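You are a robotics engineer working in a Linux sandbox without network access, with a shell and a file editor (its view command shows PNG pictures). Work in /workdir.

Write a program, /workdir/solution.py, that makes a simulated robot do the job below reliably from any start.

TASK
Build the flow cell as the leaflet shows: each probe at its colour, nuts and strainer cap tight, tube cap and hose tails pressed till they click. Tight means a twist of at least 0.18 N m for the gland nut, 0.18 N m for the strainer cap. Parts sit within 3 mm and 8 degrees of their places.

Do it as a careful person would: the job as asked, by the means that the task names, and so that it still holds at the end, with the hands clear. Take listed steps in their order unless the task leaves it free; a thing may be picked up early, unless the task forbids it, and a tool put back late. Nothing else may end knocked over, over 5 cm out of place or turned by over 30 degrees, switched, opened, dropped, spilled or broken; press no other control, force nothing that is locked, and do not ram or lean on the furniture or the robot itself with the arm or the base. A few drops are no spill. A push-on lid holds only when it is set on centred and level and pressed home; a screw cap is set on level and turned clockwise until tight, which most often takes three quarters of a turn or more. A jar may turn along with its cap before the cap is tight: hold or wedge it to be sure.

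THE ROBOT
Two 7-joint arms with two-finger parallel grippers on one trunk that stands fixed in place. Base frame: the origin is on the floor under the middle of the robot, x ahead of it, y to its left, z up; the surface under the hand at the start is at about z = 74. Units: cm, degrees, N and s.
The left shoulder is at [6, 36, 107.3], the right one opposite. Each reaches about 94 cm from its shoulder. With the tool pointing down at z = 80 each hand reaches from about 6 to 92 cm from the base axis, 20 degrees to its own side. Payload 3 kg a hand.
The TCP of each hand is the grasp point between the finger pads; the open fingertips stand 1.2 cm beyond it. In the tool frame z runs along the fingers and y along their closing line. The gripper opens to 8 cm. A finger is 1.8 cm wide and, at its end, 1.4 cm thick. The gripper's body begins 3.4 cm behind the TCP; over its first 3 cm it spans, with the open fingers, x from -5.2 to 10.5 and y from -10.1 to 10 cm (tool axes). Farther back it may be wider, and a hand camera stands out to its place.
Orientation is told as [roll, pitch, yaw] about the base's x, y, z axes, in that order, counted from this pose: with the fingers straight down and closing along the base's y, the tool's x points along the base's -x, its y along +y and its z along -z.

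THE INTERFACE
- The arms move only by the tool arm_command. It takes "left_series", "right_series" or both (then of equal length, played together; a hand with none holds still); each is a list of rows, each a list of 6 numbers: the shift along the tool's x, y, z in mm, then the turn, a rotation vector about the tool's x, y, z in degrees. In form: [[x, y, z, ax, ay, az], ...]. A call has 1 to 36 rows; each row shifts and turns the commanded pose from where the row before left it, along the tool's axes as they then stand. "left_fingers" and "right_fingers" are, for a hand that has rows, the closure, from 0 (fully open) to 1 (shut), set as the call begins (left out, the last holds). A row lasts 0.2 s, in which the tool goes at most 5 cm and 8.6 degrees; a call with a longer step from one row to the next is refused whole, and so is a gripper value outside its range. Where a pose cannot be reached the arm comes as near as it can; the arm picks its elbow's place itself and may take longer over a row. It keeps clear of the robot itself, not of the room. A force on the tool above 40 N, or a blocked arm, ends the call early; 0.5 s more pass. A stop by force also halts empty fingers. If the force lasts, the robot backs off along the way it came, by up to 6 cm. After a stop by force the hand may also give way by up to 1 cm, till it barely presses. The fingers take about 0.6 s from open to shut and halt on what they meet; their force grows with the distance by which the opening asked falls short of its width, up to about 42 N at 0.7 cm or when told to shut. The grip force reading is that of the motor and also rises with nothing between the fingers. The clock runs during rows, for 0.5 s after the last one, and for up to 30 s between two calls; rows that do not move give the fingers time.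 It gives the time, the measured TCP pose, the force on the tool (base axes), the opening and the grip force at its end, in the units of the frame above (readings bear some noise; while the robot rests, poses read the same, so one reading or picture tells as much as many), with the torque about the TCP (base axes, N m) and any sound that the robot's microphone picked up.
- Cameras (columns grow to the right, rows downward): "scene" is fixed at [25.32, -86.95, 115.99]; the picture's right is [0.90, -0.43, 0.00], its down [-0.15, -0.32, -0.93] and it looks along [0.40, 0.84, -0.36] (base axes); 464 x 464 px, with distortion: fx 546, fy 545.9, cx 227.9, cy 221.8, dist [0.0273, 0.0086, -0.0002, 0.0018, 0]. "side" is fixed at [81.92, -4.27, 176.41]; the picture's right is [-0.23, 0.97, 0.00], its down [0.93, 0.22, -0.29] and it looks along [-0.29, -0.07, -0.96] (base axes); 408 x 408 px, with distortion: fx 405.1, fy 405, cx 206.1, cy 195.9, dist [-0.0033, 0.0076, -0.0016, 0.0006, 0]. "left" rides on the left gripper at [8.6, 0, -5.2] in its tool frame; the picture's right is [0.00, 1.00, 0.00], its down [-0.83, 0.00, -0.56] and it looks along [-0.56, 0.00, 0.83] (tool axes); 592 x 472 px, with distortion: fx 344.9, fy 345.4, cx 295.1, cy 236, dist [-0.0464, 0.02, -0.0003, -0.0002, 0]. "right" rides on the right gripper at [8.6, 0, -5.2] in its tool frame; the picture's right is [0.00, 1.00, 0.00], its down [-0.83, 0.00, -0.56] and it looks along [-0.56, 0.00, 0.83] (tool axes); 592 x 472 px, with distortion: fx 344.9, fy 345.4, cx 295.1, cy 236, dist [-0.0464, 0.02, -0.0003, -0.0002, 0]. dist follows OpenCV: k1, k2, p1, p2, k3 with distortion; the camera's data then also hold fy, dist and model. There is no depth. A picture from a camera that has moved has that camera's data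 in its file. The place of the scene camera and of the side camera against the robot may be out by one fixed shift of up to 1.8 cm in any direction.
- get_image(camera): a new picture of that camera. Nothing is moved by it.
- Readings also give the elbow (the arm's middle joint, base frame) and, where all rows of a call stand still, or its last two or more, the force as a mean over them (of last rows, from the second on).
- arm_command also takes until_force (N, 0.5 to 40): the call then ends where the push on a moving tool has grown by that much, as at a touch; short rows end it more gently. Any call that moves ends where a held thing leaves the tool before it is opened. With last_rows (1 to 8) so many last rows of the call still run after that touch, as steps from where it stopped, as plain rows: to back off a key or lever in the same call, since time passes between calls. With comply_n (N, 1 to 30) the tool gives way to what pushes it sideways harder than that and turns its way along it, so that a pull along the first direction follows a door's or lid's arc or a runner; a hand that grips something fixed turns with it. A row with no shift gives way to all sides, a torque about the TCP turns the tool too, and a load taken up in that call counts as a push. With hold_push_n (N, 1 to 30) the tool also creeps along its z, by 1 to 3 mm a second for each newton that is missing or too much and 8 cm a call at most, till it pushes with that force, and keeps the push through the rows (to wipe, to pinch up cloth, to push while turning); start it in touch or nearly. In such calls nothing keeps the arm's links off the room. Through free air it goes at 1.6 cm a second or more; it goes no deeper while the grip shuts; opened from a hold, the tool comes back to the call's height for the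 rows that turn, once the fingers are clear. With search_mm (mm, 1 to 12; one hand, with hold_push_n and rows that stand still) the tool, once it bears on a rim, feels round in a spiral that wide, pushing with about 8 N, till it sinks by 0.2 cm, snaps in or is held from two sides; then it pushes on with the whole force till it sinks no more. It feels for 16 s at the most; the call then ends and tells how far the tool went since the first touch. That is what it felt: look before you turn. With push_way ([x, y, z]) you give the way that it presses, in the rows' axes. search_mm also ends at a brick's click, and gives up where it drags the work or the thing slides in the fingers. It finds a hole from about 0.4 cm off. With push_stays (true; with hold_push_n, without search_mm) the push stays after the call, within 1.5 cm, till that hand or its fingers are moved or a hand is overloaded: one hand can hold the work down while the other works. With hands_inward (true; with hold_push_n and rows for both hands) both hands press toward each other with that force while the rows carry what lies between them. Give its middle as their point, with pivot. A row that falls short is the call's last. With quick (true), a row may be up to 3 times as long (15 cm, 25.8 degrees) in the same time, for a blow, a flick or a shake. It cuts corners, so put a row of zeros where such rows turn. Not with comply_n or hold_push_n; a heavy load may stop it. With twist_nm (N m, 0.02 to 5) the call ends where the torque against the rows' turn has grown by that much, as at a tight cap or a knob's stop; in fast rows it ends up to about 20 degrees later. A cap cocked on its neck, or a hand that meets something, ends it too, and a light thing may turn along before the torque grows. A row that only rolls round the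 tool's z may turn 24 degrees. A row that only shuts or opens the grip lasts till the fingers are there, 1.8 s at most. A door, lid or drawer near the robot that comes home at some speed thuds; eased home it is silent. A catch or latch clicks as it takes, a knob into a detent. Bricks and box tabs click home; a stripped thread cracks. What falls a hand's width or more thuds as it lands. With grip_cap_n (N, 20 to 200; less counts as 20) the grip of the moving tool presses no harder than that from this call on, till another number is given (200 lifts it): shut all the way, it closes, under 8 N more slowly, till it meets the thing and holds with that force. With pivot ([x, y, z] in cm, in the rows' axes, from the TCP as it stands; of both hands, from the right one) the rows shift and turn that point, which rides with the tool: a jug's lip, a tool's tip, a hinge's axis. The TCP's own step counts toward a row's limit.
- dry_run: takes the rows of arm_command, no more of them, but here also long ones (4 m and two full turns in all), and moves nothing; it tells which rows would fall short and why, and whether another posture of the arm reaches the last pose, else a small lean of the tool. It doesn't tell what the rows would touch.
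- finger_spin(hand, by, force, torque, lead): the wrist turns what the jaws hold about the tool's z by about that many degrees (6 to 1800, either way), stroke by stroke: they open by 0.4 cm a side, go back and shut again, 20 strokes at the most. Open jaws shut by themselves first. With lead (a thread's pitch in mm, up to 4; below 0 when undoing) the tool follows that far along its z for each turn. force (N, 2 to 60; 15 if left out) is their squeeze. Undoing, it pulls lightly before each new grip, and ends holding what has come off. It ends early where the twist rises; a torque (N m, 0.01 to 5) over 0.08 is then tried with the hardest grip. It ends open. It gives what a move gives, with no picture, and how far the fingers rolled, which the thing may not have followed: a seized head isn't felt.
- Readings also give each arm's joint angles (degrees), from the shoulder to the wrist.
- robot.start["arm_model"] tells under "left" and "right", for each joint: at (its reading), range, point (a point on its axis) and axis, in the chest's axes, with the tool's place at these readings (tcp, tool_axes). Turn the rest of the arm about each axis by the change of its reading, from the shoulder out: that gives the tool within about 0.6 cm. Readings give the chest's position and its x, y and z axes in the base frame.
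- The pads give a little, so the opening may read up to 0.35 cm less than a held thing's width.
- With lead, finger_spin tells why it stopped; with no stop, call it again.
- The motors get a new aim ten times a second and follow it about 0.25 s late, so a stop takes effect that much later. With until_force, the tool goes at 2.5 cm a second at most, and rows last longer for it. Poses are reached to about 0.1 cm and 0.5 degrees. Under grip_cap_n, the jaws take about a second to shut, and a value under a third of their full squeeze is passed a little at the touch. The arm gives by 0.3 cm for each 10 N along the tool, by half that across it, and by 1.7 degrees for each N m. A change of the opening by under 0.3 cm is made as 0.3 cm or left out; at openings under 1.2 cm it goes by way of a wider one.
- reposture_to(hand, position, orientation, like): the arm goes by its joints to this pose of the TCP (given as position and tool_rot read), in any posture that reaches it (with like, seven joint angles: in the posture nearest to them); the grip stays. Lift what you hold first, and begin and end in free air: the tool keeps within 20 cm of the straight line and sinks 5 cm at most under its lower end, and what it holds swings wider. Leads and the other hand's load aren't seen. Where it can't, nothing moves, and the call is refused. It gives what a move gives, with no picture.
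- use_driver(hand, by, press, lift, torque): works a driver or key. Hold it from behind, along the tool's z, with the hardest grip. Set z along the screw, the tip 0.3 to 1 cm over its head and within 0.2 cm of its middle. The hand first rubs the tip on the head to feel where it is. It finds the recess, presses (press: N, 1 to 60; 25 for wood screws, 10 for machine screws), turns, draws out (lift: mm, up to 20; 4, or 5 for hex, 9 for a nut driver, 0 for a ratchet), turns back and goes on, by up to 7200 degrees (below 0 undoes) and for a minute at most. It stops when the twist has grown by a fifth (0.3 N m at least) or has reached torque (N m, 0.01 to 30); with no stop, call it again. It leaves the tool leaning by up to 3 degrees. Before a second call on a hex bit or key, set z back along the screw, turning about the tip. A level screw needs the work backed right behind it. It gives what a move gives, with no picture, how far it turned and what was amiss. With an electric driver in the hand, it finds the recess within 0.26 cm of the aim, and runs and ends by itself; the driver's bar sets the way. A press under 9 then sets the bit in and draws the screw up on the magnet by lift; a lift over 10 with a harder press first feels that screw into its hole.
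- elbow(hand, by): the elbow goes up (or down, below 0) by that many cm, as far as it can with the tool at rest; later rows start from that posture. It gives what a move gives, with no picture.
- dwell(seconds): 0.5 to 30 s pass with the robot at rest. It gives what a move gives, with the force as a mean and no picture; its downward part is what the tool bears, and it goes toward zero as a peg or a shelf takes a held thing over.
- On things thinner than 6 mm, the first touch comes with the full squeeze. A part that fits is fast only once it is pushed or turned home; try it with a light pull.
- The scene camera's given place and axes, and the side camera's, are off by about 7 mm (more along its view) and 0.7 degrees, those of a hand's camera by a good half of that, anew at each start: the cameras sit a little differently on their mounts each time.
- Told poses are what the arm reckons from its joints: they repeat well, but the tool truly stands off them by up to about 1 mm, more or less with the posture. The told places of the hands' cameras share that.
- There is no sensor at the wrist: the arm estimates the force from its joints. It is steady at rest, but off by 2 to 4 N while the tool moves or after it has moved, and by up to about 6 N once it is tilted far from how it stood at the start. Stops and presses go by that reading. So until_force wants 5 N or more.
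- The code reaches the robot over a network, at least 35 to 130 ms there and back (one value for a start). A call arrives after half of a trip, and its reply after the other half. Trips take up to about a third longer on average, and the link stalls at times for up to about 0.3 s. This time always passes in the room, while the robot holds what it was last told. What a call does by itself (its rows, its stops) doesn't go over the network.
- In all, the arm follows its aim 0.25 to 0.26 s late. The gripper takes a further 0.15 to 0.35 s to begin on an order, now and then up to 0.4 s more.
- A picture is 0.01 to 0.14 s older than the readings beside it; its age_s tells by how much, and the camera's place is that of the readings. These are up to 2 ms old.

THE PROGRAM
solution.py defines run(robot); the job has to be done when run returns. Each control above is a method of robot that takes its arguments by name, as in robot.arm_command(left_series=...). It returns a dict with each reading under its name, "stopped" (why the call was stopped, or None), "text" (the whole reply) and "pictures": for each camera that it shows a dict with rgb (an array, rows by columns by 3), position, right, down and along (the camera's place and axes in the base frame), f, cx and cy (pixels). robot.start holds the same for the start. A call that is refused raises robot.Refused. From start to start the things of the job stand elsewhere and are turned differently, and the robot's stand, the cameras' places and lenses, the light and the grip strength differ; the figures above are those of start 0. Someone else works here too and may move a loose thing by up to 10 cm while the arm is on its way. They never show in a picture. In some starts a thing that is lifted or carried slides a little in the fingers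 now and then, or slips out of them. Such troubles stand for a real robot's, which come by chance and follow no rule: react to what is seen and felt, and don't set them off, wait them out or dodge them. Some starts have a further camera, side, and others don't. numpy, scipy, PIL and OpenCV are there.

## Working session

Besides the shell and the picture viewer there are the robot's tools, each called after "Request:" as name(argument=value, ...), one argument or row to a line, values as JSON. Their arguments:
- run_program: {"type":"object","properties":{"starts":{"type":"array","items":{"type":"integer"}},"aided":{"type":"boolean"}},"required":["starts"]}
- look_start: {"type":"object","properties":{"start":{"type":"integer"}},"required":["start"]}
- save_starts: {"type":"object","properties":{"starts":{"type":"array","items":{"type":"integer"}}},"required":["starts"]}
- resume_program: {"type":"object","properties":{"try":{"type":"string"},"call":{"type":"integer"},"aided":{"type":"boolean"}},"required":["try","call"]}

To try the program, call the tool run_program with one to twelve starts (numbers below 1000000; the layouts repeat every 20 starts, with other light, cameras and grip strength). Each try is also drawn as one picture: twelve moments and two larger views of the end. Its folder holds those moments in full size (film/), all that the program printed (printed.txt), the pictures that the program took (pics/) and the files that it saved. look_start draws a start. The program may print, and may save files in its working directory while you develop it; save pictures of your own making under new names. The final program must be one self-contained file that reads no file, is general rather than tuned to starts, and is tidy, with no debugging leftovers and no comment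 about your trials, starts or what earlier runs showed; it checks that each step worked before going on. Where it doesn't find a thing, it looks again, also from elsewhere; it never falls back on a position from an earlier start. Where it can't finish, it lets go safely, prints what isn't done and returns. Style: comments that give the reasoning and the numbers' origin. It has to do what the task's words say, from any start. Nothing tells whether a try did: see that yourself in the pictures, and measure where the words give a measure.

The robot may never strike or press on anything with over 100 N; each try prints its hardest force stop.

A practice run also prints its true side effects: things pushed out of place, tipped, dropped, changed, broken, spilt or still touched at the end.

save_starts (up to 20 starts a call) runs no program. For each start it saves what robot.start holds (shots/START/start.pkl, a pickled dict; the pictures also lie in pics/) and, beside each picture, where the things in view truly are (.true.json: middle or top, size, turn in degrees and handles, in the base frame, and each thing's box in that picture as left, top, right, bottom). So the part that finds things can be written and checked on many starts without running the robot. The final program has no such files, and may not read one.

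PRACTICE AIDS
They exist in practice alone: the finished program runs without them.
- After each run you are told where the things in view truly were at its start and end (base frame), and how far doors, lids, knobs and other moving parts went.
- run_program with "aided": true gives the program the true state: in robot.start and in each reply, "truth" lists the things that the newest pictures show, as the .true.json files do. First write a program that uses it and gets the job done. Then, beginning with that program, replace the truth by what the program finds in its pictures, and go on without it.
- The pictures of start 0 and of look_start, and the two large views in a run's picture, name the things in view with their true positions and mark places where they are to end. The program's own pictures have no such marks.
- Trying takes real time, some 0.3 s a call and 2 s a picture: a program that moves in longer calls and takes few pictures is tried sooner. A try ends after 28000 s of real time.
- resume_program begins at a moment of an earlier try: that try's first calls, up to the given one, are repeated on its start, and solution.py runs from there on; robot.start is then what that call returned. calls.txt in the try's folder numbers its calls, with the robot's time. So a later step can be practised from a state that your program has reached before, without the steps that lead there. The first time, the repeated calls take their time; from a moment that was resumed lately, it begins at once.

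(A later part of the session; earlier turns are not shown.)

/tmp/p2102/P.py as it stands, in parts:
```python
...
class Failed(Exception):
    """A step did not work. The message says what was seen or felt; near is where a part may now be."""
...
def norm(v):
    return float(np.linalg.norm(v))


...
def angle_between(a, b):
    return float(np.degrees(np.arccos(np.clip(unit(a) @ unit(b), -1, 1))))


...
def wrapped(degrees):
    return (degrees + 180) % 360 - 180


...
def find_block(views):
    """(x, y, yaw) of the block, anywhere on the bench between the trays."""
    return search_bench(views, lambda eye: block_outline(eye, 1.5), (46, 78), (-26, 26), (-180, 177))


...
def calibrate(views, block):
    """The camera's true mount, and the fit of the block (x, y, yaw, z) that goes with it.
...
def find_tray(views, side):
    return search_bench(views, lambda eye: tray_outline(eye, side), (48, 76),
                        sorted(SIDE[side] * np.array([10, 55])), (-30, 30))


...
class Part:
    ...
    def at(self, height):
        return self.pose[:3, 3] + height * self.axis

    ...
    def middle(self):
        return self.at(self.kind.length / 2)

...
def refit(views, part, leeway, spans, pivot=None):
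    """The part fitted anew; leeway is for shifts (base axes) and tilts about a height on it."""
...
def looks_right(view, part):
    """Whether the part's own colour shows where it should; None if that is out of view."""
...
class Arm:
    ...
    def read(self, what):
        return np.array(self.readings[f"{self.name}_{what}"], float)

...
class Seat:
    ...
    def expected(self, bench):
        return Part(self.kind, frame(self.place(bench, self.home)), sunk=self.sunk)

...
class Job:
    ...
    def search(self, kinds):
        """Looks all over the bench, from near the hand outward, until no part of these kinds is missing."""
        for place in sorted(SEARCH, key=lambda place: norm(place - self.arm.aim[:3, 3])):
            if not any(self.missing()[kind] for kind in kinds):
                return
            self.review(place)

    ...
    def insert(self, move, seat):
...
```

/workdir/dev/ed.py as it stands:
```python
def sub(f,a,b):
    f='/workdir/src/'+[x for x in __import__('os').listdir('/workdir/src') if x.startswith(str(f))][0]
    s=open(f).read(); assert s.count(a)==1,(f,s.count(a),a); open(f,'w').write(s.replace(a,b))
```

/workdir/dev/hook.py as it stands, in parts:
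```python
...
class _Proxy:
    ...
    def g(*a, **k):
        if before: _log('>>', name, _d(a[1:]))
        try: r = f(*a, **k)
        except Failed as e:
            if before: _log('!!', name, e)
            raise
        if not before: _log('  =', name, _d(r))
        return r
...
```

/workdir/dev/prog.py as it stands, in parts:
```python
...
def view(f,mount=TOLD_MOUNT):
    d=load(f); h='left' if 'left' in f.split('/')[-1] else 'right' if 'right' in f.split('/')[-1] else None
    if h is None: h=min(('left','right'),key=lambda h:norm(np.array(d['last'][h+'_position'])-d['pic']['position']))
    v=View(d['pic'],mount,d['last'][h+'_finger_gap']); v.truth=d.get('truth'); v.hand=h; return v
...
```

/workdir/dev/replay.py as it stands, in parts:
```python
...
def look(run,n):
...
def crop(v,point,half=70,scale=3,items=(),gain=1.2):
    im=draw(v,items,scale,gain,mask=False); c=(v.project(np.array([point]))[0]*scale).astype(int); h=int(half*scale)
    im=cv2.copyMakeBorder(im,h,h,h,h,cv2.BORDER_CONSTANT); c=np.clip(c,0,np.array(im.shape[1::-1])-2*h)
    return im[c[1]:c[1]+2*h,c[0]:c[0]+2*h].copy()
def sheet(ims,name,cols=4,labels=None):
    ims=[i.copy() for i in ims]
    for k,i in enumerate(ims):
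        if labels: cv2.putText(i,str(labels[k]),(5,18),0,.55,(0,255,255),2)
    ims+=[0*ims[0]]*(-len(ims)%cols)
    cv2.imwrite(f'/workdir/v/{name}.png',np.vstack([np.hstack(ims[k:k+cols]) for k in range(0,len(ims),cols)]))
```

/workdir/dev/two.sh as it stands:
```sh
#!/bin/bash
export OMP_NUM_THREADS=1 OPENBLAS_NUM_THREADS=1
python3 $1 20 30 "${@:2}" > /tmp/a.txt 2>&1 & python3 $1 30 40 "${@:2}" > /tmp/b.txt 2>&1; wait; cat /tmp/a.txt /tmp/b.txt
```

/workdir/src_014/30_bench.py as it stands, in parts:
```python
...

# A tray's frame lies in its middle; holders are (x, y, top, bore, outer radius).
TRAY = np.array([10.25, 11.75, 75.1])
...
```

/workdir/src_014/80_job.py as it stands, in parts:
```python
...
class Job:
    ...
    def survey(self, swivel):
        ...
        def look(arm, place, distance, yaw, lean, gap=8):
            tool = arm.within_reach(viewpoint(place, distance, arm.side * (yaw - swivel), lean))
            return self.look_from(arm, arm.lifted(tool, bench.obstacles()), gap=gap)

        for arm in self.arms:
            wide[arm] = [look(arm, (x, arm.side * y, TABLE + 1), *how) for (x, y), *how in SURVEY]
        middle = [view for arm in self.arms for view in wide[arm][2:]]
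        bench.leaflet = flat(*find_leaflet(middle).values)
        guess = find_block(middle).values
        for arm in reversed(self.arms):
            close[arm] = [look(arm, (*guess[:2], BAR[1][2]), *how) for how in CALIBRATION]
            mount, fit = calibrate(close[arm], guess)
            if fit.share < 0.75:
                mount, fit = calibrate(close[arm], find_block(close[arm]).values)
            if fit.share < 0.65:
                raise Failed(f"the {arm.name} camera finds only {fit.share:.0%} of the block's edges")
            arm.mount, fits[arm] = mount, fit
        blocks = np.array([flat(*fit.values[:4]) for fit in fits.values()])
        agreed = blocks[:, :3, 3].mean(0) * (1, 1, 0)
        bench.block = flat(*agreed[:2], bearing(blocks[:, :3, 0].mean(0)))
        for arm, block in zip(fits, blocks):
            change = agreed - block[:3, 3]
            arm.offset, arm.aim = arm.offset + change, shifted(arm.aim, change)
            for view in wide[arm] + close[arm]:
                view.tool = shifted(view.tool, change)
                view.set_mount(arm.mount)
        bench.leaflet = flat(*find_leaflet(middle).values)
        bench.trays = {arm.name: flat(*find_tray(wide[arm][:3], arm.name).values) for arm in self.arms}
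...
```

View /workdir/v/a.png

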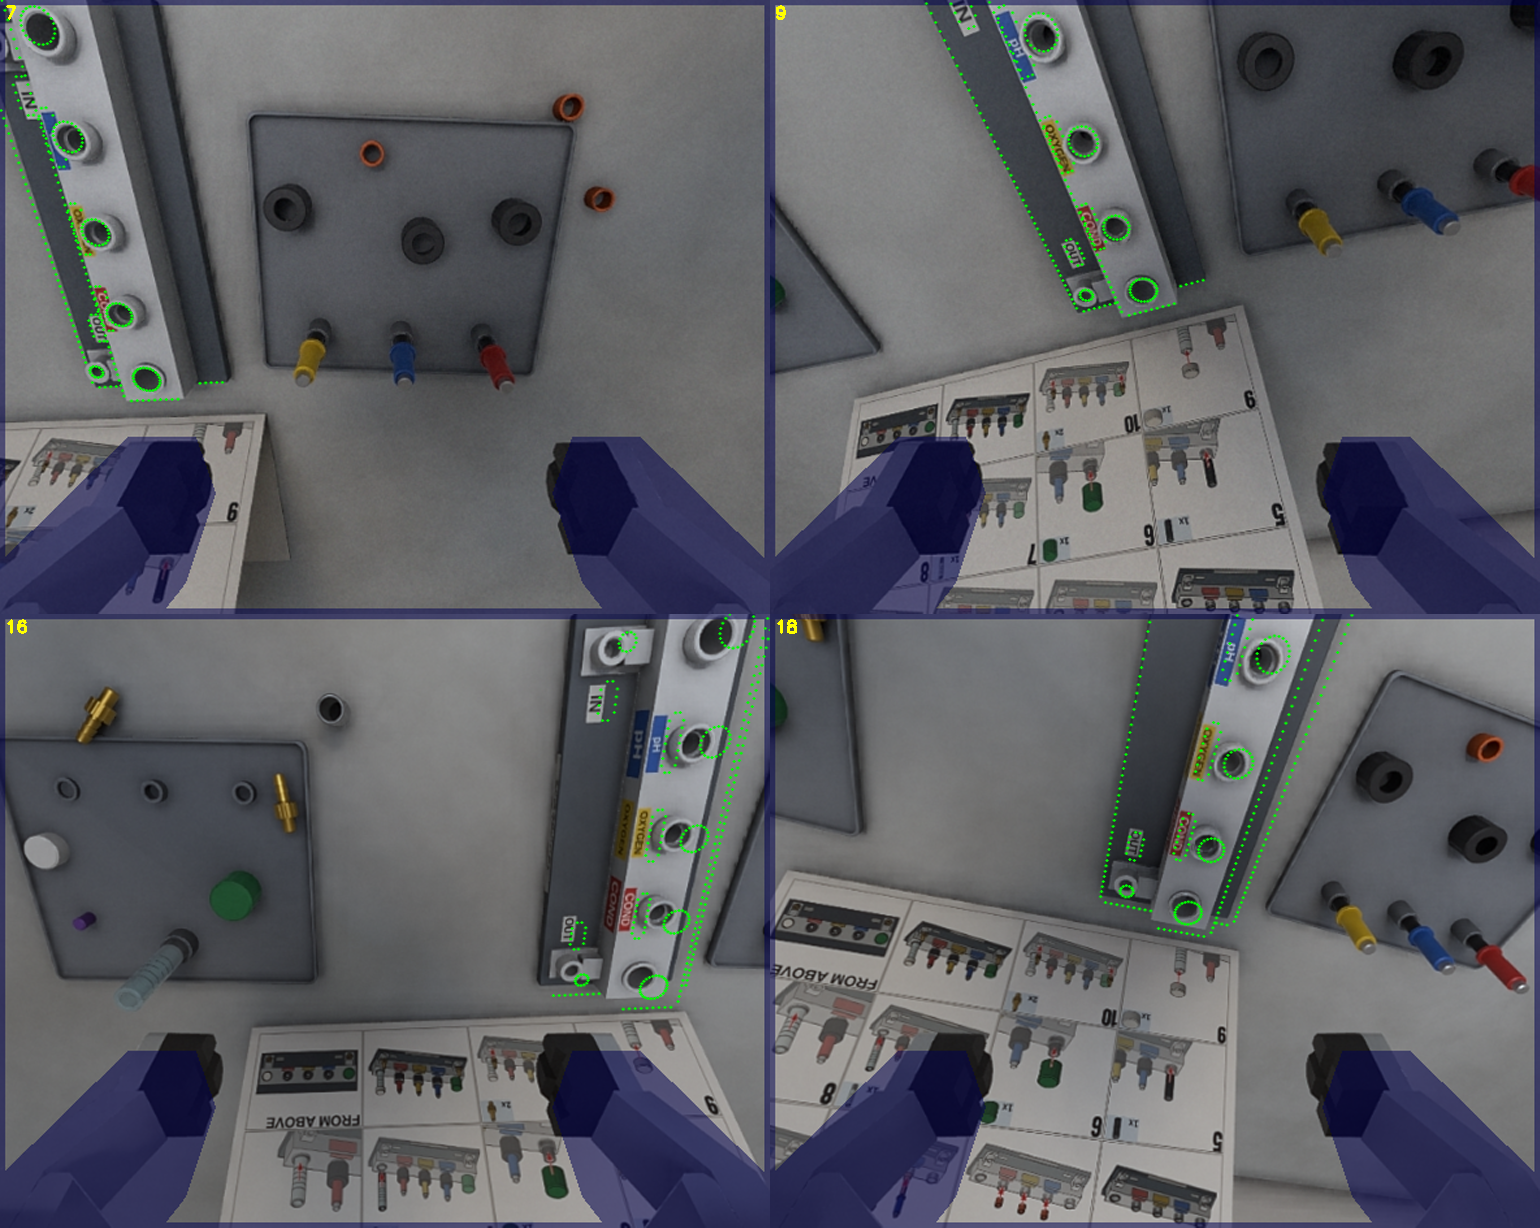

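```bash
cd /workdir && cat > /tmp/ed7.py <<'EOF'
import sys
sys.path.insert(0,'dev')
from ed import sub
sub(30,'''# A tray's frame lies in its middle;''','''def spot_block(cameras):
    """The block's rough place, from a list of pictures for each camera that is not calibrated yet.

    Such cameras may disagree by over 1 cm. So each picture proposes a place by itself,
    and the one is taken that suits them all best once their mounts are set free.
    """
    guesses = [find_block([view]).values for views in cameras for view in views]
    return max(guesses, key=lambda guess: sum(calibrate(views, guess)[1].evidence for views in cameras))


# A tray's frame lies in its middle;''')
sub(80,"guess = find_block(middle).values","guess = spot_block([middle[:2], middle[2:]])")
sub(80,'''            if fit.share < 0.65:
                raise Failed(f"the {arm.name} camera finds only {fit.share:.0%} of the block's edges")
''','''            if fit.share < 0.65 or norm(fit.values[:2] - guess[:2]) > 8:
                raise Failed(f"the {arm.name} camera does not see the block clearly where it was spotted")
''')
sub(80,'''        agreed = blocks[:, :3, 3].mean(0) * (1, 1, 0)
''','''        if norm(blocks[0, :2, 3] - blocks[1, :2, 3]) > 0.8 or angle_between(*blocks[:, :3, 0]) > 3:
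            raise Failed("the two cameras disagree on where the block is")
        agreed = blocks[:, :3, 3].mean(0) * (1, 1, 0)
''')
EOF
python3 /tmp/ed7.py; cat > dev/t33.py <<'EOF'
from replay import *
import re,resource
runs=sorted(glob.glob('runs/014_*')+glob.glob('runs/011_*'))
k=int(sys.argv[1])//10%2
for R in runs[k::2]:
    R=R[5:]; log=open(f'runs/{R}/log.txt').read()
    ns=[int(l.split()[0]) for l in log.split('\n') if ' look ' in l]
    V=[look(R,ns[i]) for i in (2,3,6,7)]; t0=time.time()
    G=[find_block([v]).values for v in V]; E=[[calibrate(vs,g)[1] for vs in (V[:2],V[2:])] for g in G]
    true=np.array(re.findall(r'calibrate .*?fit\[(.*?)\]',log)[-1].split(),float)[:3]
    print(R,true,[f"{'ok' if norm(g[:2]-true[:2])<2 and abs(wrapped(g[2]-true[2]))<5 else 'NO'} {sum(f.evidence for f in e):.0f}" for g,e in zip(G,E)],f'{time.time()-t0:.0f}s',flush=True)
EOF
dev/two.sh dev/t33.py; /usr/bin/time -v python3 dev/t20.py 21 22 2>&1 | grep -E 'Maximum res|^21'
```

```text
011_start62 [ 57.69  -5.58 171.09] ['ok 604', 'ok 604', 'ok 604', 'ok 604'] 20s
011_start64 [ 66.19  -6.   -88.96] ['ok 821', 'ok 821', 'ok 821', 'ok 821'] 20s
011_start67 [ 59.93   6.76 170.28] ['ok 705', 'ok 704', 'ok -7', 'ok 704'] 20s
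014_start100 [  61.07  -15.48 -175.69] ['ok 507', 'ok 508', 'ok 507', 'ok 507'] 20s
014_start106 [ 70.25   3.1  -90.12] ['ok 862', 'ok 861', 'ok 861', 'ok 862'] 19s
014_start110 [58.89  8.5  25.41] ['ok 583', 'ok 584', 'ok 584', 'ok 584'] 19s
014_start112 [ 67.65  -6.87 -93.14] ['ok 850', 'ok 850', 'ok 761', 'ok 761'] 21s
014_start114 [  61.26   -5.88 -132.93] ['ok 740', 'ok 739', 'ok 739', 'ok 738'] 21s
014_start116 [  59.77    3.66 -173.03] ['ok 739', 'ok 739', 'ok 739', 'ok 739'] 20s
011_start63 [ 70.04  -5.9  -88.68] ['ok 874', 'ok 874', 'ok 874', 'ok 874'] 20s
011_start65 [56.96 -4.62 32.51] ['ok 709', 'ok 709', 'ok 709', 'ok 708'] 20s
011_start69 [57.9   7.66 49.72] ['ok 740', 'ok 740', 'ok 740', 'ok 740'] 20s
014_start101 [65.83  3.18 79.25] ['ok 812', 'ok 812', 'ok 812', 'ok 812'] 19s
014_start108 [  59.47   -4.54 -143.  ] ['ok 546', 'ok 546', 'ok 547', 'ok 546'] 20s
014_start111 [  53.82   -6.7  -108.07] ['ok 659', 'ok 658', 'ok 658', 'ok 658'] 19s
014_start113 [ 69.99  13.88 -82.54] ['ok 779', 'ok 779', 'ok 779', 'ok 779'] 20s
014_start115 [ 65.55  -1.35 -24.24] ['ok 817', 'ok 817', 'ok 817', 'ok 817'] 21s
014_start117 [58.39 -0.56  2.63] ['ok 759', 'ok 758', 'NO 361', 'ok 759'] 20s
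```

```bash
cd /workdir && cat > /tmp/ed8.py <<'EOF'
import sys
sys.path.insert(0,'dev')
from ed import sub
sub(30,'''    return max(guesses, key=lambda guess: sum(calibrate(views, guess)[1].evidence for views in cameras))
''','''    fits = max(([calibrate(views, guess)[1] for views in cameras] for guess in guesses),
               key=lambda fits: sum(fit.evidence for fit in fits))
    return max(fits, key=lambda fit: fit.evidence).values[:3]
''')
EOF
python3 /tmp/ed8.py; echo 'import resource; print("peak MB",resource.getrusage(0).ru_maxrss//1024)' >> dev/t20.py; python3 dev/t20.py 21 22
```

```text
21 64s blk [-0.04  0.09] off [ 0.01 -0.01  0.07] [0, 1, 2] +hose tail L [ 54.6 -25.5  75.6] 0.71 worst 0.20 n=16 minshare (0.6, 'sight tube')
peak MB 434
```

```bash
cd /workdir && cat > /tmp/ed9.py <<'EOF'
import sys
sys.path.insert(0,'dev')
from ed import sub
sub(20,'''        if (mark, blur) not in self.slopes:
''','''        if (mark, blur) not in self.slopes:
            self.slopes = dict(list(self.slopes.items())[-2:])     # each takes 3 MB, so few are kept
''')
EOF
python3 /tmp/ed9.py; python3 dev/t20.py 21 22; python3 - <<'EOF'
import sys; sys.path.insert(0,'dev')
import resource
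from prog import *
print(resource.getrusage(0).ru_maxrss//1024)
v=view('data/21/left_s0.pkl'); print([(k,x.dtype,x.nbytes//1000) for k,x in vars(v).items() if isinstance(x,np.ndarray) and x.nbytes>1e4])
print(resource.getrusage(0).ru_maxrss//1024)
find_block([v]); print(resource.getrusage(0).ru_maxrss//1024)
find_tray([v],'left'); print(resource.getrusage(0).ru_maxrss//1024)
EOF
```

```text
21 66s blk [-0.04  0.09] off [ 0.01 -0.01  0.07] [0, 1, 2] +hose tail L [ 54.6 -25.5  75.6] 0.71 worst 0.20 n=16 minshare (0.6, 'sight tube')
peak MB 334
78
[('rgb', dtype('float32'), 3353), ('soft', dtype('float32'), 3353), ('light', dtype('float32'), 1117), ('grain', dtype('float32'), 482), ('free', dtype('uint8'), 279)]
97
128
128
```

```bash
cd /workdir && cat dev/lg.sh; dev/lg.sh 014_start114 196 222 170; echo; dev/lg.sh 014_start116 300 350 190; echo; dev/lg.sh 014_start116 423 445 170
```

```text
#!/bin/bash
# lg.sh run from to
awk -v a=$2 -v b=$3 '$1>=a && $1<=b' /workdir/runs/$1/log.txt | sed "s/left_fingers/lf/; s/right_fingers/rf/; s/99999[0-9]*//; s/0000000[0-9]*//; s/stopped in row/STOP/; s/the force on the tool changed by as much as was asked.*/touch/; s/(left hand): //; s/(right hand): //; s/'//g; s/until_force/uf/; s/grip_cap_n/cap/; s/  */ /g" | cut -c1-${4:-170}
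 196 363.1 l 5 [66.06 -2.13 87.26] [ 0.1 0. 55.1] F [-0.1 2.4 -0.9] T -0.16 g 4.32 0.0 
 197 363.1 look left [66.14 -2.18 87.33]
 197 363.1 = refit_block [61.28 -5.91 0. ] fit[ 0.02 0.01 -0.05] sh0.88
 197 363.1 = find_in_port <nut [66.16 -2.12 78.84] ax[-0.02 -0.03 1. ] sh0.58>
 197 363.1 >> fetch [2.3 left [63.25 16.05 77.19] [-45. 0.] gap4.4] the nut at probe port 2
 198 364.8 l 1 [66.05 -2.1 88.46] [ 0.1 0. 55.1] F [-0.4 1.7 -1.6] T -0.13 g 4.32 0.0 
 199 368.2 l 13 {lf: 0.44} [63.15 16.1 88.41] [ 0. -0.1 -45. ] F [-0.6 1.5 -1.1] T -0.05 g 4.32 0.1 
 200 369.7 l 4 {lf: 0.44} [63.14 16.07 82.14] [ 0. 0. -44.8] F [ 0. 1.4 -0.1] T -0.14 g 4.32 0.0 
 201 369.7 look left [63.22 16.03 82.21]
 201 369.7 = relocate None
 201 369.7 !! fetch the nut is no longer where it was
 201 369.7 >> review [63.26 16.06 75.84]
 202 371.4 l 2 [63.12 16.11 88.47] [ 0.1 0. -44.7] F [ 0.5 1. -2.2] T -0.07 g 4.32 0.1 
 203 373.7 l 8 [63.14 16.7 94.86] [ 0.1 12.1 -90.2] F [-0.2 1.6 -1. ] T -0.08 g 4.32 0.0 
 204 373.7 look left [63.22 16.66 94.93]
 205 377.3 l 13 [62.63 16.04 94.91] [ 0. 11.9 0.3] F [-1.4 2.3 -0.8] T 0.05 g 4.32 0.1 
 206 377.3 look left [62.71 16.01 94.98]
 207 380.8 l 12 [63.06 15.64 94.83] [ 0.4 12.1 74.8] F [-1. 3. 0.2] T 0.03 g 4.32 0.1 
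 208 380.8 look left [63.13 15.61 94.9 ]
 208 380.8 = relocate <nut [63.53 31.37 74.56] ax[-0.01 -0.02 1. ] sh0.85>
 208 380.8 = find_parts <nut [62.49 25.94 74.55] ax[-0.01 -0.02 1. ] sh0.80>
 208 380.8 = find_parts 
 208 380.8 >> fetch [2.4 left [62.46 25.91 77.2 ] [-45. 0.] gap4.4] the nut at probe port 2
 209 387.0 l 15 {lf: 0.44} [62.33 25.87 88.4 ] [ 0. -0.1 -44.9] F [ 0. 0.4 -0.4] T -0.06 g 4.32 0.1 
 210 389.1 l 4 {lf: 0.44} [62.4 25.91 82.11] [ 0. -0.1 -44.8] F [-0.3 2. -1.2] T -0.18 g 4.32 0.1 
 211 389.1 look left [62.47 25.87 82.17]
 211 389.1 = relocate <nut [62.54 25.81 74.49] ax[-0.01 0. 1. ] sh0.73>
 212 390.9 l 3 {lf: 0.44} [62.49 25.88 80.58] [ 0. -0.1 -44.8] F [-0.9 0.9 -0.5] T -0.02 g 4.32 0.0 
 213 393.2 l 8 {uf: 10} [62.48 25.86 77.06] [ 0. -0.1 -44.9] F [ 0.3 1.5 -0.1] T 0.08 g 4.32 0.0 
 213 393.2 = lower 0.00
 214 394.6 l 1 {cap: 200, lf: 1.0} [62.47 25.85 77.07] [ 0. -0.1 -44.9] F [ 0.2 1.5 -0.3] T 0.07 g 3.04 40.9 
 215 396.9 l 7 [62.44 25.83 89.87] [ 0. -0.1 -44.8] F [ 0. 2.3 -2. ] T -0.14 g 3.04 40.4 
 216 398.1 l 2 [62.45 25.82 89.84] [ 0. -0.1 -44.9] F [ 0.1 2.3 -2.3] T -0.13 g 3.04 40.7 
 217 398.1 look left [62.53 25.78 89.91]
 217 398.1 = refit_held <nut [ 0.02 -0. 2.6 ] ax[-0.01 -0. -1. ] sh0.84>
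 217 398.1 >> insert [1.5 left [62.05 -6.56 83.35] [-60. -0.] gap4.4] the nut at probe port 2
 218 401.4 l 10 [61.91 -6.51 90.38] [ 0. -0.3 -60.3] F [-0.1 1.6 -1.3] T -0.07 g 3.04 40.8 
 219 401.4 look left [61.98 -6.56 90.45]
 219 401.4 = refit_held <nut [ 0. -0. 2.61] ax[-0.01 -0. -1. ] sh0.81>
 219 401.4 = refit_block [61.26 -5.91 0. ] fit[ 0.01 -0.02 0.01] sh0.90
 220 404.0 l 3 {uf: 12} [61.94 -6.54 88.37] [ 0. -0.3 -59.8] F [-0.4 2.2 0.4] T 0.07 g 3.04 40.9 
 221 404.0 look left [62.02 -6.58 88.43]
 221 404.0 = refit_held <nut [-0. -0. 2.62] ax[-0.01 -0. -1. ] sh0.81>
 221 404.0 = refit_block [61.27 -5.89 0. ] fit[-0.02 -0.01 -0. ] sh0.90
 222 409.4 l 21 {uf: 8} [62.01 -6.6 83.13] [ 0. -0.8 -59.8] F [-0.1 1.2 -0.1] T -0.08 g 3.04 41.0 
 222 409.4 = lower 0.00

 300 561.1 l 1 {lf: 0.4624} [53.92 1.91 82.27] [ -0.2 -0.2 129.8] F [-0.1 0.4 0.5] T -0.05 g 4.29 0.1 
 301 564.4 l 13 [53.9 1.91 82.24] [ 0.2 -0.1 60.9] F [ 0. -0.2 0.6] T -0.07 g 4.29 0.0 
 302 565.6 l 2 [53.9 1.92 82.24] [ 0.2 -0.1 60. ] F [ 0.4 0.1 -0.2] T -0.12 g 4.29 0.0 
 303 567.4 l 1 {cap: 200, lf: 1.0} [53.89 1.92 82.24] [ 0.2 -0.1 60. ] F [ 0.1 0.1 -0.3] T -0.13 g 3.1 32.5 
 304 573.9 l 25 {twist_nm: 0.5} [53.9 1.96 82.14] [ -0.2 0. 129.8] F [ 0.2 -1.7 -0.1] T 0.0 g 3.08 32.7 
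 305 576.4 l 1 {lf: 0.4624} [53.88 1.94 82.22] [ -0.2 0. 129.8] F [ 0.1 -1.2 -1.3] T 0.01 g 4.28 0.0 
 306 579.7 l 13 [53.86 1.93 82.27] [-0.1 0. 60.5] F [ 2.4 -1.8 1. ] T -0.03 g 4.28 0.0 
 307 580.8 l 2 [53.9 1.93 82.38] [-0.1 -0.1 60. ] F [ 2.1 -1.5 1.1] T -0.05 g 4.28 0.1 
 308 582.6 l 1 {cap: 200, lf: 1.0} [53.89 1.93 82.37] [-0.1 -0.1 60. ] F [ 2.1 -1.7 1. ] T -0.05 g 3.04 33.1 
 309 587.5 l 25 {twist_nm: 0.5} [53.92 1.96 82.35] [ 0. 0.2 -166. ] F [-0.2 0.9 -0.2] T -0.19 g 3.0 32.2 STOP 21 the torque grew by the amount asked; the commanded pose is now the measured o
 310 588.8 l 1 {lf: 0.4624} [53.93 1.95 82.36] [ 0. 0.2 -165.7] F [-0.6 0.3 -0.1] T -0.11 g 4.29 0.1 
 311 591.6 l 10 [53.89 1.92 82.32] [ 0. -0.1 60.7] F [-0.4 -1. -1. ] T -0.08 g 4.29 0.2 
 312 592.7 l 2 [53.83 1.98 82.22] [ 0. -0.1 60.4] F [ 0.2 -0.8 -0.5] T -0.15 g 4.29 0.1 
 313 594.2 l 1 {cap: 200, lf: 1.0} [53.87 1.96 82.24] [-0.1 -0.1 60.4] F [-0.2 -1. 1.7] T -0.09 g 3.12 32.8 
 314 595.6 l 25 {twist_nm: 0.5} [53.8 1.94 82.24] [-0.1 -0.2 40.6] F [ 2.1 -3.3 -2.4] T -0.22 g 3.06 32.8 STOP 3 the torque grew by the amount asked; the commanded pose is now the measured o
 315 596.7 l 1 {lf: 0.4624} [53.84 1.99 82.24] [-0.1 -0.2 40.7] F [ 1.7 -1.5 -1.9] T -0.05 g 4.26 0.1 
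 316 598.4 l 5 [53.84 1.95 87.28] [-0.1 -0.2 40.7] F [-0.7 0.4 -1.4] T -0.11 g 4.26 0.1 
 317 598.4 look left [53.91 1.95 87.31]
 317 598.4 = refit_block [59.77 3.68 0. ] fit[-0.01 -0.03 -0.08] sh0.84
 317 598.4 = find_in_port None
 317 598.4 !! tighten it is not seen to be down after 1117 degrees
 317 598.4 >> inspect the nut at probe port 3
 318 598.4 look left [53.91 1.96 87.31]
 318 598.4 = refit_block [59.77 3.68 0. ] fit[-0. 0. 0.01] sh0.81
 318 598.4 = find_in_port <nut [53.96 2.01 78.89] ax[-0.02 -0.02 1. ] sh0.42>
 318 598.4 >> tighten the nut at probe port 3
 319 600.3 l 1 [53.81 1.97 88.42] [-0.1 -0.2 40.7] F [ 0.8 -0.9 -1.4] T -0.06 g 4.26 0.0 
 320 601.6 l 3 {lf: 0.4624} [53.83 1.97 88.43] [-0.1 -0.1 60.5] F [ 0.9 -1.1 0.8] T -0.09 g 4.26 0.0 
 321 603.0 l 3 {lf: 0.4624} [53.82 1.94 86.19] [-0.1 -0.1 60.2] F [ 1.5 -1. -0.3] T 0.01 g 4.26 0.1 
 322 603.0 look left [53.9 1.95 86.22]
 322 603.0 = refit_block [59.76 3.69 0. ] fit[ 0.01 -0.01 0.05] sh0.83
 323 604.8 l 3 [53.79 1.96 84.18] [-0.1 -0.1 60.2] F [-0.5 -0.9 0.4] T -0.07 g 4.26 0.1 
 324 606.8 l 5 {uf: 10} [53.8 1.95 82.33] [-0.1 -0.1 60.2] F [-0.5 -0.3 0.3] T -0.01 g 4.26 0.1 
 324 606.8 = lower 0.00
 325 608.6 l 1 {cap: 200, lf: 1.0} [53.89 1.97 82.34] [-0.1 0.2 59.9] F [ 1.2 -1.6 0.7] T -0.04 g 3.08 32.3 
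 326 609.9 l 13 {twist_nm: 0.5} [53.86 1.96 82.34] [ 0.1 0.1 34.7] F [-1.3 -0.5 1.5] T -0.12 g 3.06 32.6 STOP 3 the torque grew by the amount asked; the commanded pose is now the measured on
 327 611.2 l 1 {lf: 0.4624} [53.9 2. 82.35] [ 0.1 0.2 35. ] F [ 0.9 -2.2 0.2] T -0.02 g 4.26 0.1 
 328 612.4 l 2 [53.93 2.04 82.39] [ 0.1 0.3 60.5] F [ 0.6 -2.2 -0.3] T -0.12 g 4.26 0.1 
 329 613.5 l 2 [53.91 2.01 82.39] [ 0.1 0.3 60.1] F [ 0.3 -2. -0.6] T -0.08 g 4.26 0.2 
 330 615.3 l 1 {cap: 200, lf: 1.0} [53.89 2.02 82.4 ] [ 0.1 0.3 60.1] F [-0.3 -1.5 -0.6] T -0.13 g 3.08 32.9 
 331 616.6 l 25 {twist_nm: 0.5} [53.9 2. 82.41] [ 0. 0.2 41.6] F [ 0. -0.2 1.5] T -0.3 g 3.02 32.5 STOP 3 the torque grew by the amount asked; the commanded pose is now the measured one 
 332 618.0 l 1 {lf: 0.4624} [53.9 2.01 82.41] [ 0. 0.2 41.7] F [0.2 0.2 1.4] T -0.15 g 4.31 0.1 
 333 619.7 l 5 [53.9 1.99 87.39] [ 0. 0.2 41.7] F [ 1.7 -1.1 0.8] T -0.2 g 4.31 0.0 
 334 619.7 look left [53.98 2.01 87.43]
 334 619.7 = refit_block [59.76 3.66 0. ] fit[ 0. 0.02 -0.08] sh0.85
 334 619.7 = find_in_port <nut [53.96 1.98 78.93] ax[-0.03 -0.02 1. ] sh0.45>
 334 619.7 >> fetch [2.6 right [ 56.64 -25.42 79.78] [30. 0.] gap3.0] the screen at the strainer port
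 335 621.2 l 1 [53.88 2. 88.45] [ 0. 0.2 41.7] F [-0.4 -2.3 0.2] T -0.16 g 4.31 0.1 
 336 624.7 l 14 [62.83 56.97 97.98] [-0.1 0. -0.2] F [-0.2 -1.3 -0.5] T 0.0 g 4.31 0.2 
 337 627.1 r 8 {rf: 0.625} [ 56.58 -25.41 88.38] [ 0. -0.1 30.1] F [-1.7 -0.6 0. ] T 0.08 g 3.0 0.1 
 338 628.5 r 3 {rf: 0.625} [ 56.59 -25.36 84.74] [ 0.1 -0.2 30. ] F [-1.4 0.7 0.8] T -0.02 g 3.0 0.1 
 339 628.5 look right [ 56.63 -25.39 84.78]
 339 628.5 = relocate <screen [ 56.58 -25.48 74.58] ax[0. 0. 1.] sh0.76>
 340 630.2 r 3 {rf: 0.625} [ 56.54 -25.46 83.21] [-0.1 0.2 30. ] F [-0.9 0.6 1.4] T 0.07 g 3.0 0.0 
 341 632.6 r 8 {uf: 10} [ 56.52 -25.45 79.74] [-0.1 0.2 30. ] F [-1.4 1.2 1.8] T 0.09 g 3.0 0.1 
 341 632.6 = lower 0.00
 342 634.3 r 1 {cap: 20, rf: 1.0} [ 56.52 -25.46 79.7 ] [-0.1 0.2 30. ] F [-1. 1.6 1.7] T 0.06 g 1.75 18.2 
 343 636.6 r 7 [ 56.52 -25.41 92.36] [-0.1 0.3 30.1] F [-0.8 0.7 -0.5] T 0.08 g 1.75 18.1 
 344 638.3 r 2 [ 56.52 -25.41 92.36] [-0.1 0.2 30. ] F [-0.7 1. -0.1] T 0.06 g 1.75 18.0 
 345 638.3 look right [ 56.57 -25.45 92.41]
 345 638.3 = refit_held <screen [-0.11 0. 5.1 ] ax[ 0.02 0. -1. ] sh0.75>
 345 638.3 >> insert [1.2 right [71.78 4.09 80.9 ] [45. 1.] gap3.0] the screen at the strainer port
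 346 641.0 r 8 [71.81 4.07 92.47] [ 0. 1.1 44.6] F [-1.6 -1.1 0.3] T 0.0 g 1.75 18.1 
 347 642.6 r 4 [71.81 4.09 87.18] [ 0.1 1.1 44.6] F [-1. -0.4 0.8] T 0.0 g 1.75 18.0 
 348 642.6 look right [71.86 4.05 87.23]
 348 642.6 = refit_held <screen [-0.1 0. 5.09] ax[ 0.02 0. -1. ] sh0.78>
 348 642.6 = refit_block [59.77 3.7 0. ] fit[-0. 0.03 -0.34] sh0.85
 349 645.0 r 3 {uf: 12} [71.79 4.06 85.06] [ 0.1 1.1 45.1] F [-0.5 -0.2 1.4] T 0.14 g 1.75 17.7 
 350 645.0 look right [71.84 4.02 85.11]
 350 645.0 = refit_held <screen [-0.1 0. 5.08] ax[ 0.02 0. -1. ] sh0.80>
 350 645.0 = refit_block [59.76 3.69 0. ] fit[ 0.01 0.03 -0.08] sh0.82

 423 782.5 r 1 {rf: 0.6} [47.86 1.24 84.27] [-0.1 0.9 59.7] F [-1.1 0.1 0.3] T 0.26 g 3.19 0.1 
 424 784.0 r 4 [47.83 1.15 89.23] [-0.1 0.9 59.6] F [-0.6 -0.8 -0.4] T 0.03 g 3.19 0.1 
 424 784.0 >> inspect the sight tube at the sight port
 425 784.0 look right [47.88 1.11 89.3 ]
 425 784.0 = refit_block [59.79 3.63 0. ] fit[-0. 0. 0.08] sh0.56
 425 784.0 = find_in_port <sight tube [47.98 1.24 75.77] ax[-0. -0. 1.] sh0.63>
 425 784.0 >> fetch [1.2 right [ 53.24 -38.43 76.65] [15. 0.] gap2.3] the float at the sight port
 426 788.5 r 10 {rf: 0.7125} [ 53.35 -38.3 88.44] [ 0.3 -0.1 15.3] F [-0.3 -0.6 -1.1] T -0.03 g 2.3 0.0 
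 427 790.8 r 4 {rf: 0.7125} [ 53.36 -38.41 81.56] [ 0.3 -0.1 15.3] F [-1.3 0.4 0.6] T 0.07 g 2.3 0.1 
 428 790.8 look right [ 53.41 -38.44 81.62]
 428 790.8 = relocate None
 428 790.8 !! fetch the float is no longer where it was
 428 790.8 >> review [ 53.25 -38.43 75.5 ]
 429 792.3 r 2 [ 53.37 -38.32 88.44] [-0.1 0. 15.3] F [-0.2 0.3 -0.5] T -0.04 g 2.3 0.2 
 430 794.7 r 8 [ 52.74 -37.94 94.88] [ -0.4 12.1 -30.2] F [-1.2 0.5 0.1] T 0.04 g 2.3 0.0 
 431 794.7 look right [ 52.8 -37.98 94.94]
 432 798.3 r 13 [ 52.88 -38.89 94.87] [ 0. 11.7 60.2] F [-1.5 1. 1. ] T 0.17 g 2.3 0.0 
 433 798.3 look right [ 52.94 -38.94 94.93]
 434 801.8 r 12 [ 53.57 -38.79 94.89] [ 0.1 12.3 134.9] F [-1.3 -1.5 0.3] T 0.04 g 2.3 0.0 
 435 801.8 look right [ 53.63 -38.84 94.94]
 435 801.8 = relocate <hose tail [ 55.42 -30.24 75.56] ax[-0.91 0.41 -0.04] sh0.77>
 435 801.8 = relocate <tube cap [ 64.52 -36.55 74.6 ] ax[-0.01 -0. 1. ] sh0.91>
 435 801.8 = find_parts <float [ 59.3 -37.69 75.18] ax[ 0.99 0.14 -0.01] sh0.80>
 435 801.8 = find_parts 
 435 801.8 >> fetch [28.8 right [ 59.76 -37.05 76.46] [98. 24.] gap3.0] the float at the sight port
 436 808.4 r 15 [ 62.15 -36.46 88.65] [ 0.1 12.2 28.3] F [-2.1 0.2 0.5] T -0.02 g 2.3 0.0 
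 437 808.4 look right [ 62.2 -36.51 88.7 ]
 438 811.3 r 9 {rf: 0.625} [ 59.72 -36.99 88.66] [-0.2 24.3 98.5] F [0.2 0.1 0.1] T 0.03 g 3.0 0.0 
 439 812.9 r 4 {rf: 0.625} [ 59.68 -37.01 81.36] [-0.2 24.3 98.2] F [-0.3 0. 1.6] T 0.27 g 3.0 0.0 
 440 812.9 look right [ 59.73 -37.05 81.41]
 440 812.9 = relocate <float [ 61.1 -37.4 75.08] ax[-0.99 -0.13 0.02] sh0.75>
 441 815.6 r 2 [ 59.69 -37.06 88.72] [ 0.1 23.9 98.4] F [0.3 0.2 0.5] T 0.06 g 3.0 0.0 
 442 820.8 r 22 {rf: 0.6875} [ 60.27 -37.92 88.73] [ -0.3 24.4 -82.9] F [-1. 1.9 1.3] T -0.1 g 2.51 0.1 
 443 822.3 r 4 {rf: 0.6875} [ 60.29 -37.94 79.56] [ -0.3 24.4 -82.6] F [-1.6 0.4 1.5] T -0.05 g 2.51 0.1 
 444 824.6 r 8 {uf: 10} [ 60.26 -37.92 76.1 ] [ -0.3 24.4 -82.6] F [-1.4 2.7 2. ] T -0.06 g 2.51 0.1 
 444 824.6 = lower 0.00
 445 826.0 r 1 {cap: 20, rf: 1.0} [ 60.26 -37.92 76.11] [ -0.3 24.4 -82.6] F [-1.5 2.7 1.9] T -0.06 g 1.71 19.2 
```

```bash
cd /workdir && cat > dev/stats.py <<'EOF'
import re,sys,glob,numpy as np
S={}
for f in sorted(glob.glob(f'/workdir/runs/{sys.argv[1]}_*/log.txt')):
    s=f.split('start')[1].split('/')[0]; ctx=''
    for l in open(f):
        if m:=re.search(r'>> (\w+) (.*)',l): ctx=m[1]+' '+re.sub(r'\[.*\] ?| at .*|the ','',m[2]).strip()
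        if m:=re.match(r'\s*(\d+).*= (relocate|refit_held|find_in_port|refit_block) (.*)',l):
            sh=re.search(r'sh(\d\.\d+)',m[3]); k=re.match(r'<([a-z ]+) \[',m[3])
            key=(m[2],k[1] if k else ctx if m[2]!='refit_block' else '')
            S.setdefault(key,[]).append((float(sh[1]) if sh else 0,f'{s}:{m[1]}'))
for k,v in sorted(S.items()):
    v.sort(); print(k,len(v),'med',v[len(v)//2][0],v[:4])
EOF
python3 dev/stats.py 014; cat > dev/t34.py <<'EOF'
# overlay find_in_port for logged looks: RUNPREFIX s:n:seatindex
from replay import *
ims=[];L=[]
for a in sys.argv[2:]:
    s,n,k=a.split(':'); v=look(f'{sys.argv[1]}_start{s}',int(n)); seat=v.seats[int(k)]; e=seat.expected(v.bench)
    q=refit([v],e,(0.04,0.04,0.3,1.5,1.5),(6,4,3,2)); print(a,q.at(0),q.fit.share,q.fit.seen,looks_right(v,q))
    ims.append(crop(v,e.middle,80,3,[(q.outline,q.pose)],gain=1.8)); L.append(a)
sheet(ims,'a',3,L)
EOF
python3 dev/t34.py 014 116:317:8 116:334:8 114:197:6
```

```text
('find_in_port', 'blue probe') 8 med 0.83 [(0.79, '110:113'), (0.8, '116:112'), (0.82, '114:113'), (0.83, '108:112')]
('find_in_port', 'float') 8 med 0.89 [(0.74, '116:489'), (0.87, '108:401'), (0.88, '110:417'), (0.88, '111:428')]
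('find_in_port', 'nut') 49 med 0.56 [(0.42, '116:318'), (0.45, '101:256'), (0.45, '116:334'), (0.46, '106:290')]
('find_in_port', 'red probe') 8 med 0.79 [(0.74, '116:151'), (0.76, '114:149'), (0.79, '106:144'), (0.79, '108:148')]
('find_in_port', 'screen') 8 med 0.8 [(0.7, '111:318'), (0.74, '108:314'), (0.78, '101:325'), (0.78, '112:317')]
('find_in_port', 'seal') 24 med 0.82 [(0.72, '110:72'), (0.72, '112:72'), (0.72, '116:51'), (0.73, '110:93')]
('find_in_port', 'sight tube') 8 med 0.74 [(0.56, '111:410'), (0.63, '108:383'), (0.63, '116:425'), (0.65, '101:394')]
('find_in_port', 'strainer cap') 16 med 0.84 [(0.72, '116:405'), (0.79, '116:373'), (0.82, '108:333'), (0.82, '114:378')]
('find_in_port', 'tighten nut') 1 med 0 [(0, '116:317')]
('find_in_port', 'yellow probe') 8 med 0.89 [(0.83, '110:131'), (0.85, '116:130'), (0.87, '108:130'), (0.87, '114:131')]
('refit_block', '') 449 med 0.85 [(0.44, '114:328'), (0.56, '108:314'), (0.56, '116:425'), (0.58, '114:324')]
('refit_held', 'blue probe') 25 med 0.79 [(0.61, '110:108'), (0.67, '116:108'), (0.72, '110:106'), (0.72, '112:108')]
('refit_held', 'float') 26 med 0.67 [(0.58, '110:412'), (0.58, '116:465'), (0.61, '108:392'), (0.61, '116:484')]
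('refit_held', 'hose tail') 84 med 0.77 [(0.57, '108:474'), (0.58, '116:560'), (0.59, '108:472'), (0.6, '112:477')]
('refit_held', 'nut') 73 med 0.77 [(0.41, '116:231'), (0.41, '116:233'), (0.44, '116:229'), (0.52, '116:278')]
('refit_held', 'red probe') 27 med 0.77 [(0.65, '101:155'), (0.65, '110:145'), (0.66, '110:148'), (0.7, '106:140')]
('refit_held', 'screen') 25 med 0.74 [(0.56, '111:312'), (0.59, '112:308'), (0.63, '111:314'), (0.63, '112:311')]
('refit_held', 'seal') 74 med 0.6 [(0.45, '116:87'), (0.49, '106:85'), (0.5, '110:82'), (0.51, '110:85')]
('refit_held', 'sight tube') 28 med 0.67 [(0.52, '111:403'), (0.52, '111:406'), (0.53, '111:400'), (0.55, '108:379')]
('refit_held', 'strainer cap') 26 med 0.71 [(0.55, '111:328'), (0.56, '112:327'), (0.63, '106:322'), (0.63, '111:331')]
('refit_held', 'tube cap') 26 med 0.75 [(0.51, '106:409'), (0.52, '108:410'), (0.59, '111:437'), (0.66, '116:502')]
('refit_held', 'yellow probe') 26 med 0.79 [(0.65, '101:137'), (0.67, '110:127'), (0.7, '116:126'), (0.75, '106:122')]
('relocate', 'blue probe') 8 med 0.56 [(0.54, '111:93'), (0.54, '114:98'), (0.55, '116:97'), (0.56, '106:93')]
('relocate', 'fetch float') 1 med 0 [(0, '116:428')]
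('relocate', 'fetch nut') 1 med 0 [(0, '114:201')]
('relocate', 'float') 10 med 0.85 [(0.74, '116:459'), (0.75, '116:440'), (0.81, '116:474'), (0.84, '108:386')]
('relocate', 'hose tail') 20 med 0.79 [(0.7, '106:426'), (0.7, '110:446'), (0.76, '112:471'), (0.76, '112:488')]
('relocate', 'nut') 25 med 0.71 [(0.43, '116:223'), (0.54, '116:154'), (0.55, '116:272'), (0.61, '110:253')]
('relocate', 'red probe') 8 med 0.57 [(0.56, '111:138'), (0.56, '116:133'), (0.57, '108:133'), (0.57, '112:133')]
('relocate', 'screen') 8 med 0.7 [(0.63, '110:303'), (0.64, '112:302'), (0.68, '101:310'), (0.69, '114:313')]
('relocate', 'seal') 25 med 0.81 [(0.73, '116:34'), (0.74, '116:55'), (0.75, '108:55'), (0.77, '112:55')]
('relocate', 'sight tube') 8 med 0.72 [(0.61, '101:379'), (0.62, '116:410'), (0.68, '110:378'), (0.68, '111:389')]
('relocate', 'strainer cap') 8 med 0.88 [(0.82, '116:358'), (0.86, '101:329'), (0.86, '112:321'), (0.87, '108:318')]
('relocate', 'tube cap') 9 med 0.92 [(0.89, '101:415'), (0.91, '110:420'), (0.91, '116:435'), (0.92, '112:407')]
('relocate', 'yellow probe') 8 med 0.57 [(0.52, '108:115'), (0.54, '111:114'), (0.54, '116:115'), (0.55, '114:116')]
116:317:8 [53.9   2.02 78.93] 0.36510066882259806 107.0 True
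116:334:8 [53.97  2.   78.9 ] 0.46327827723443094 107.0 True
114:197:6 [66.17 -2.11 78.82] 0.5855434469106598 107.0 True
```

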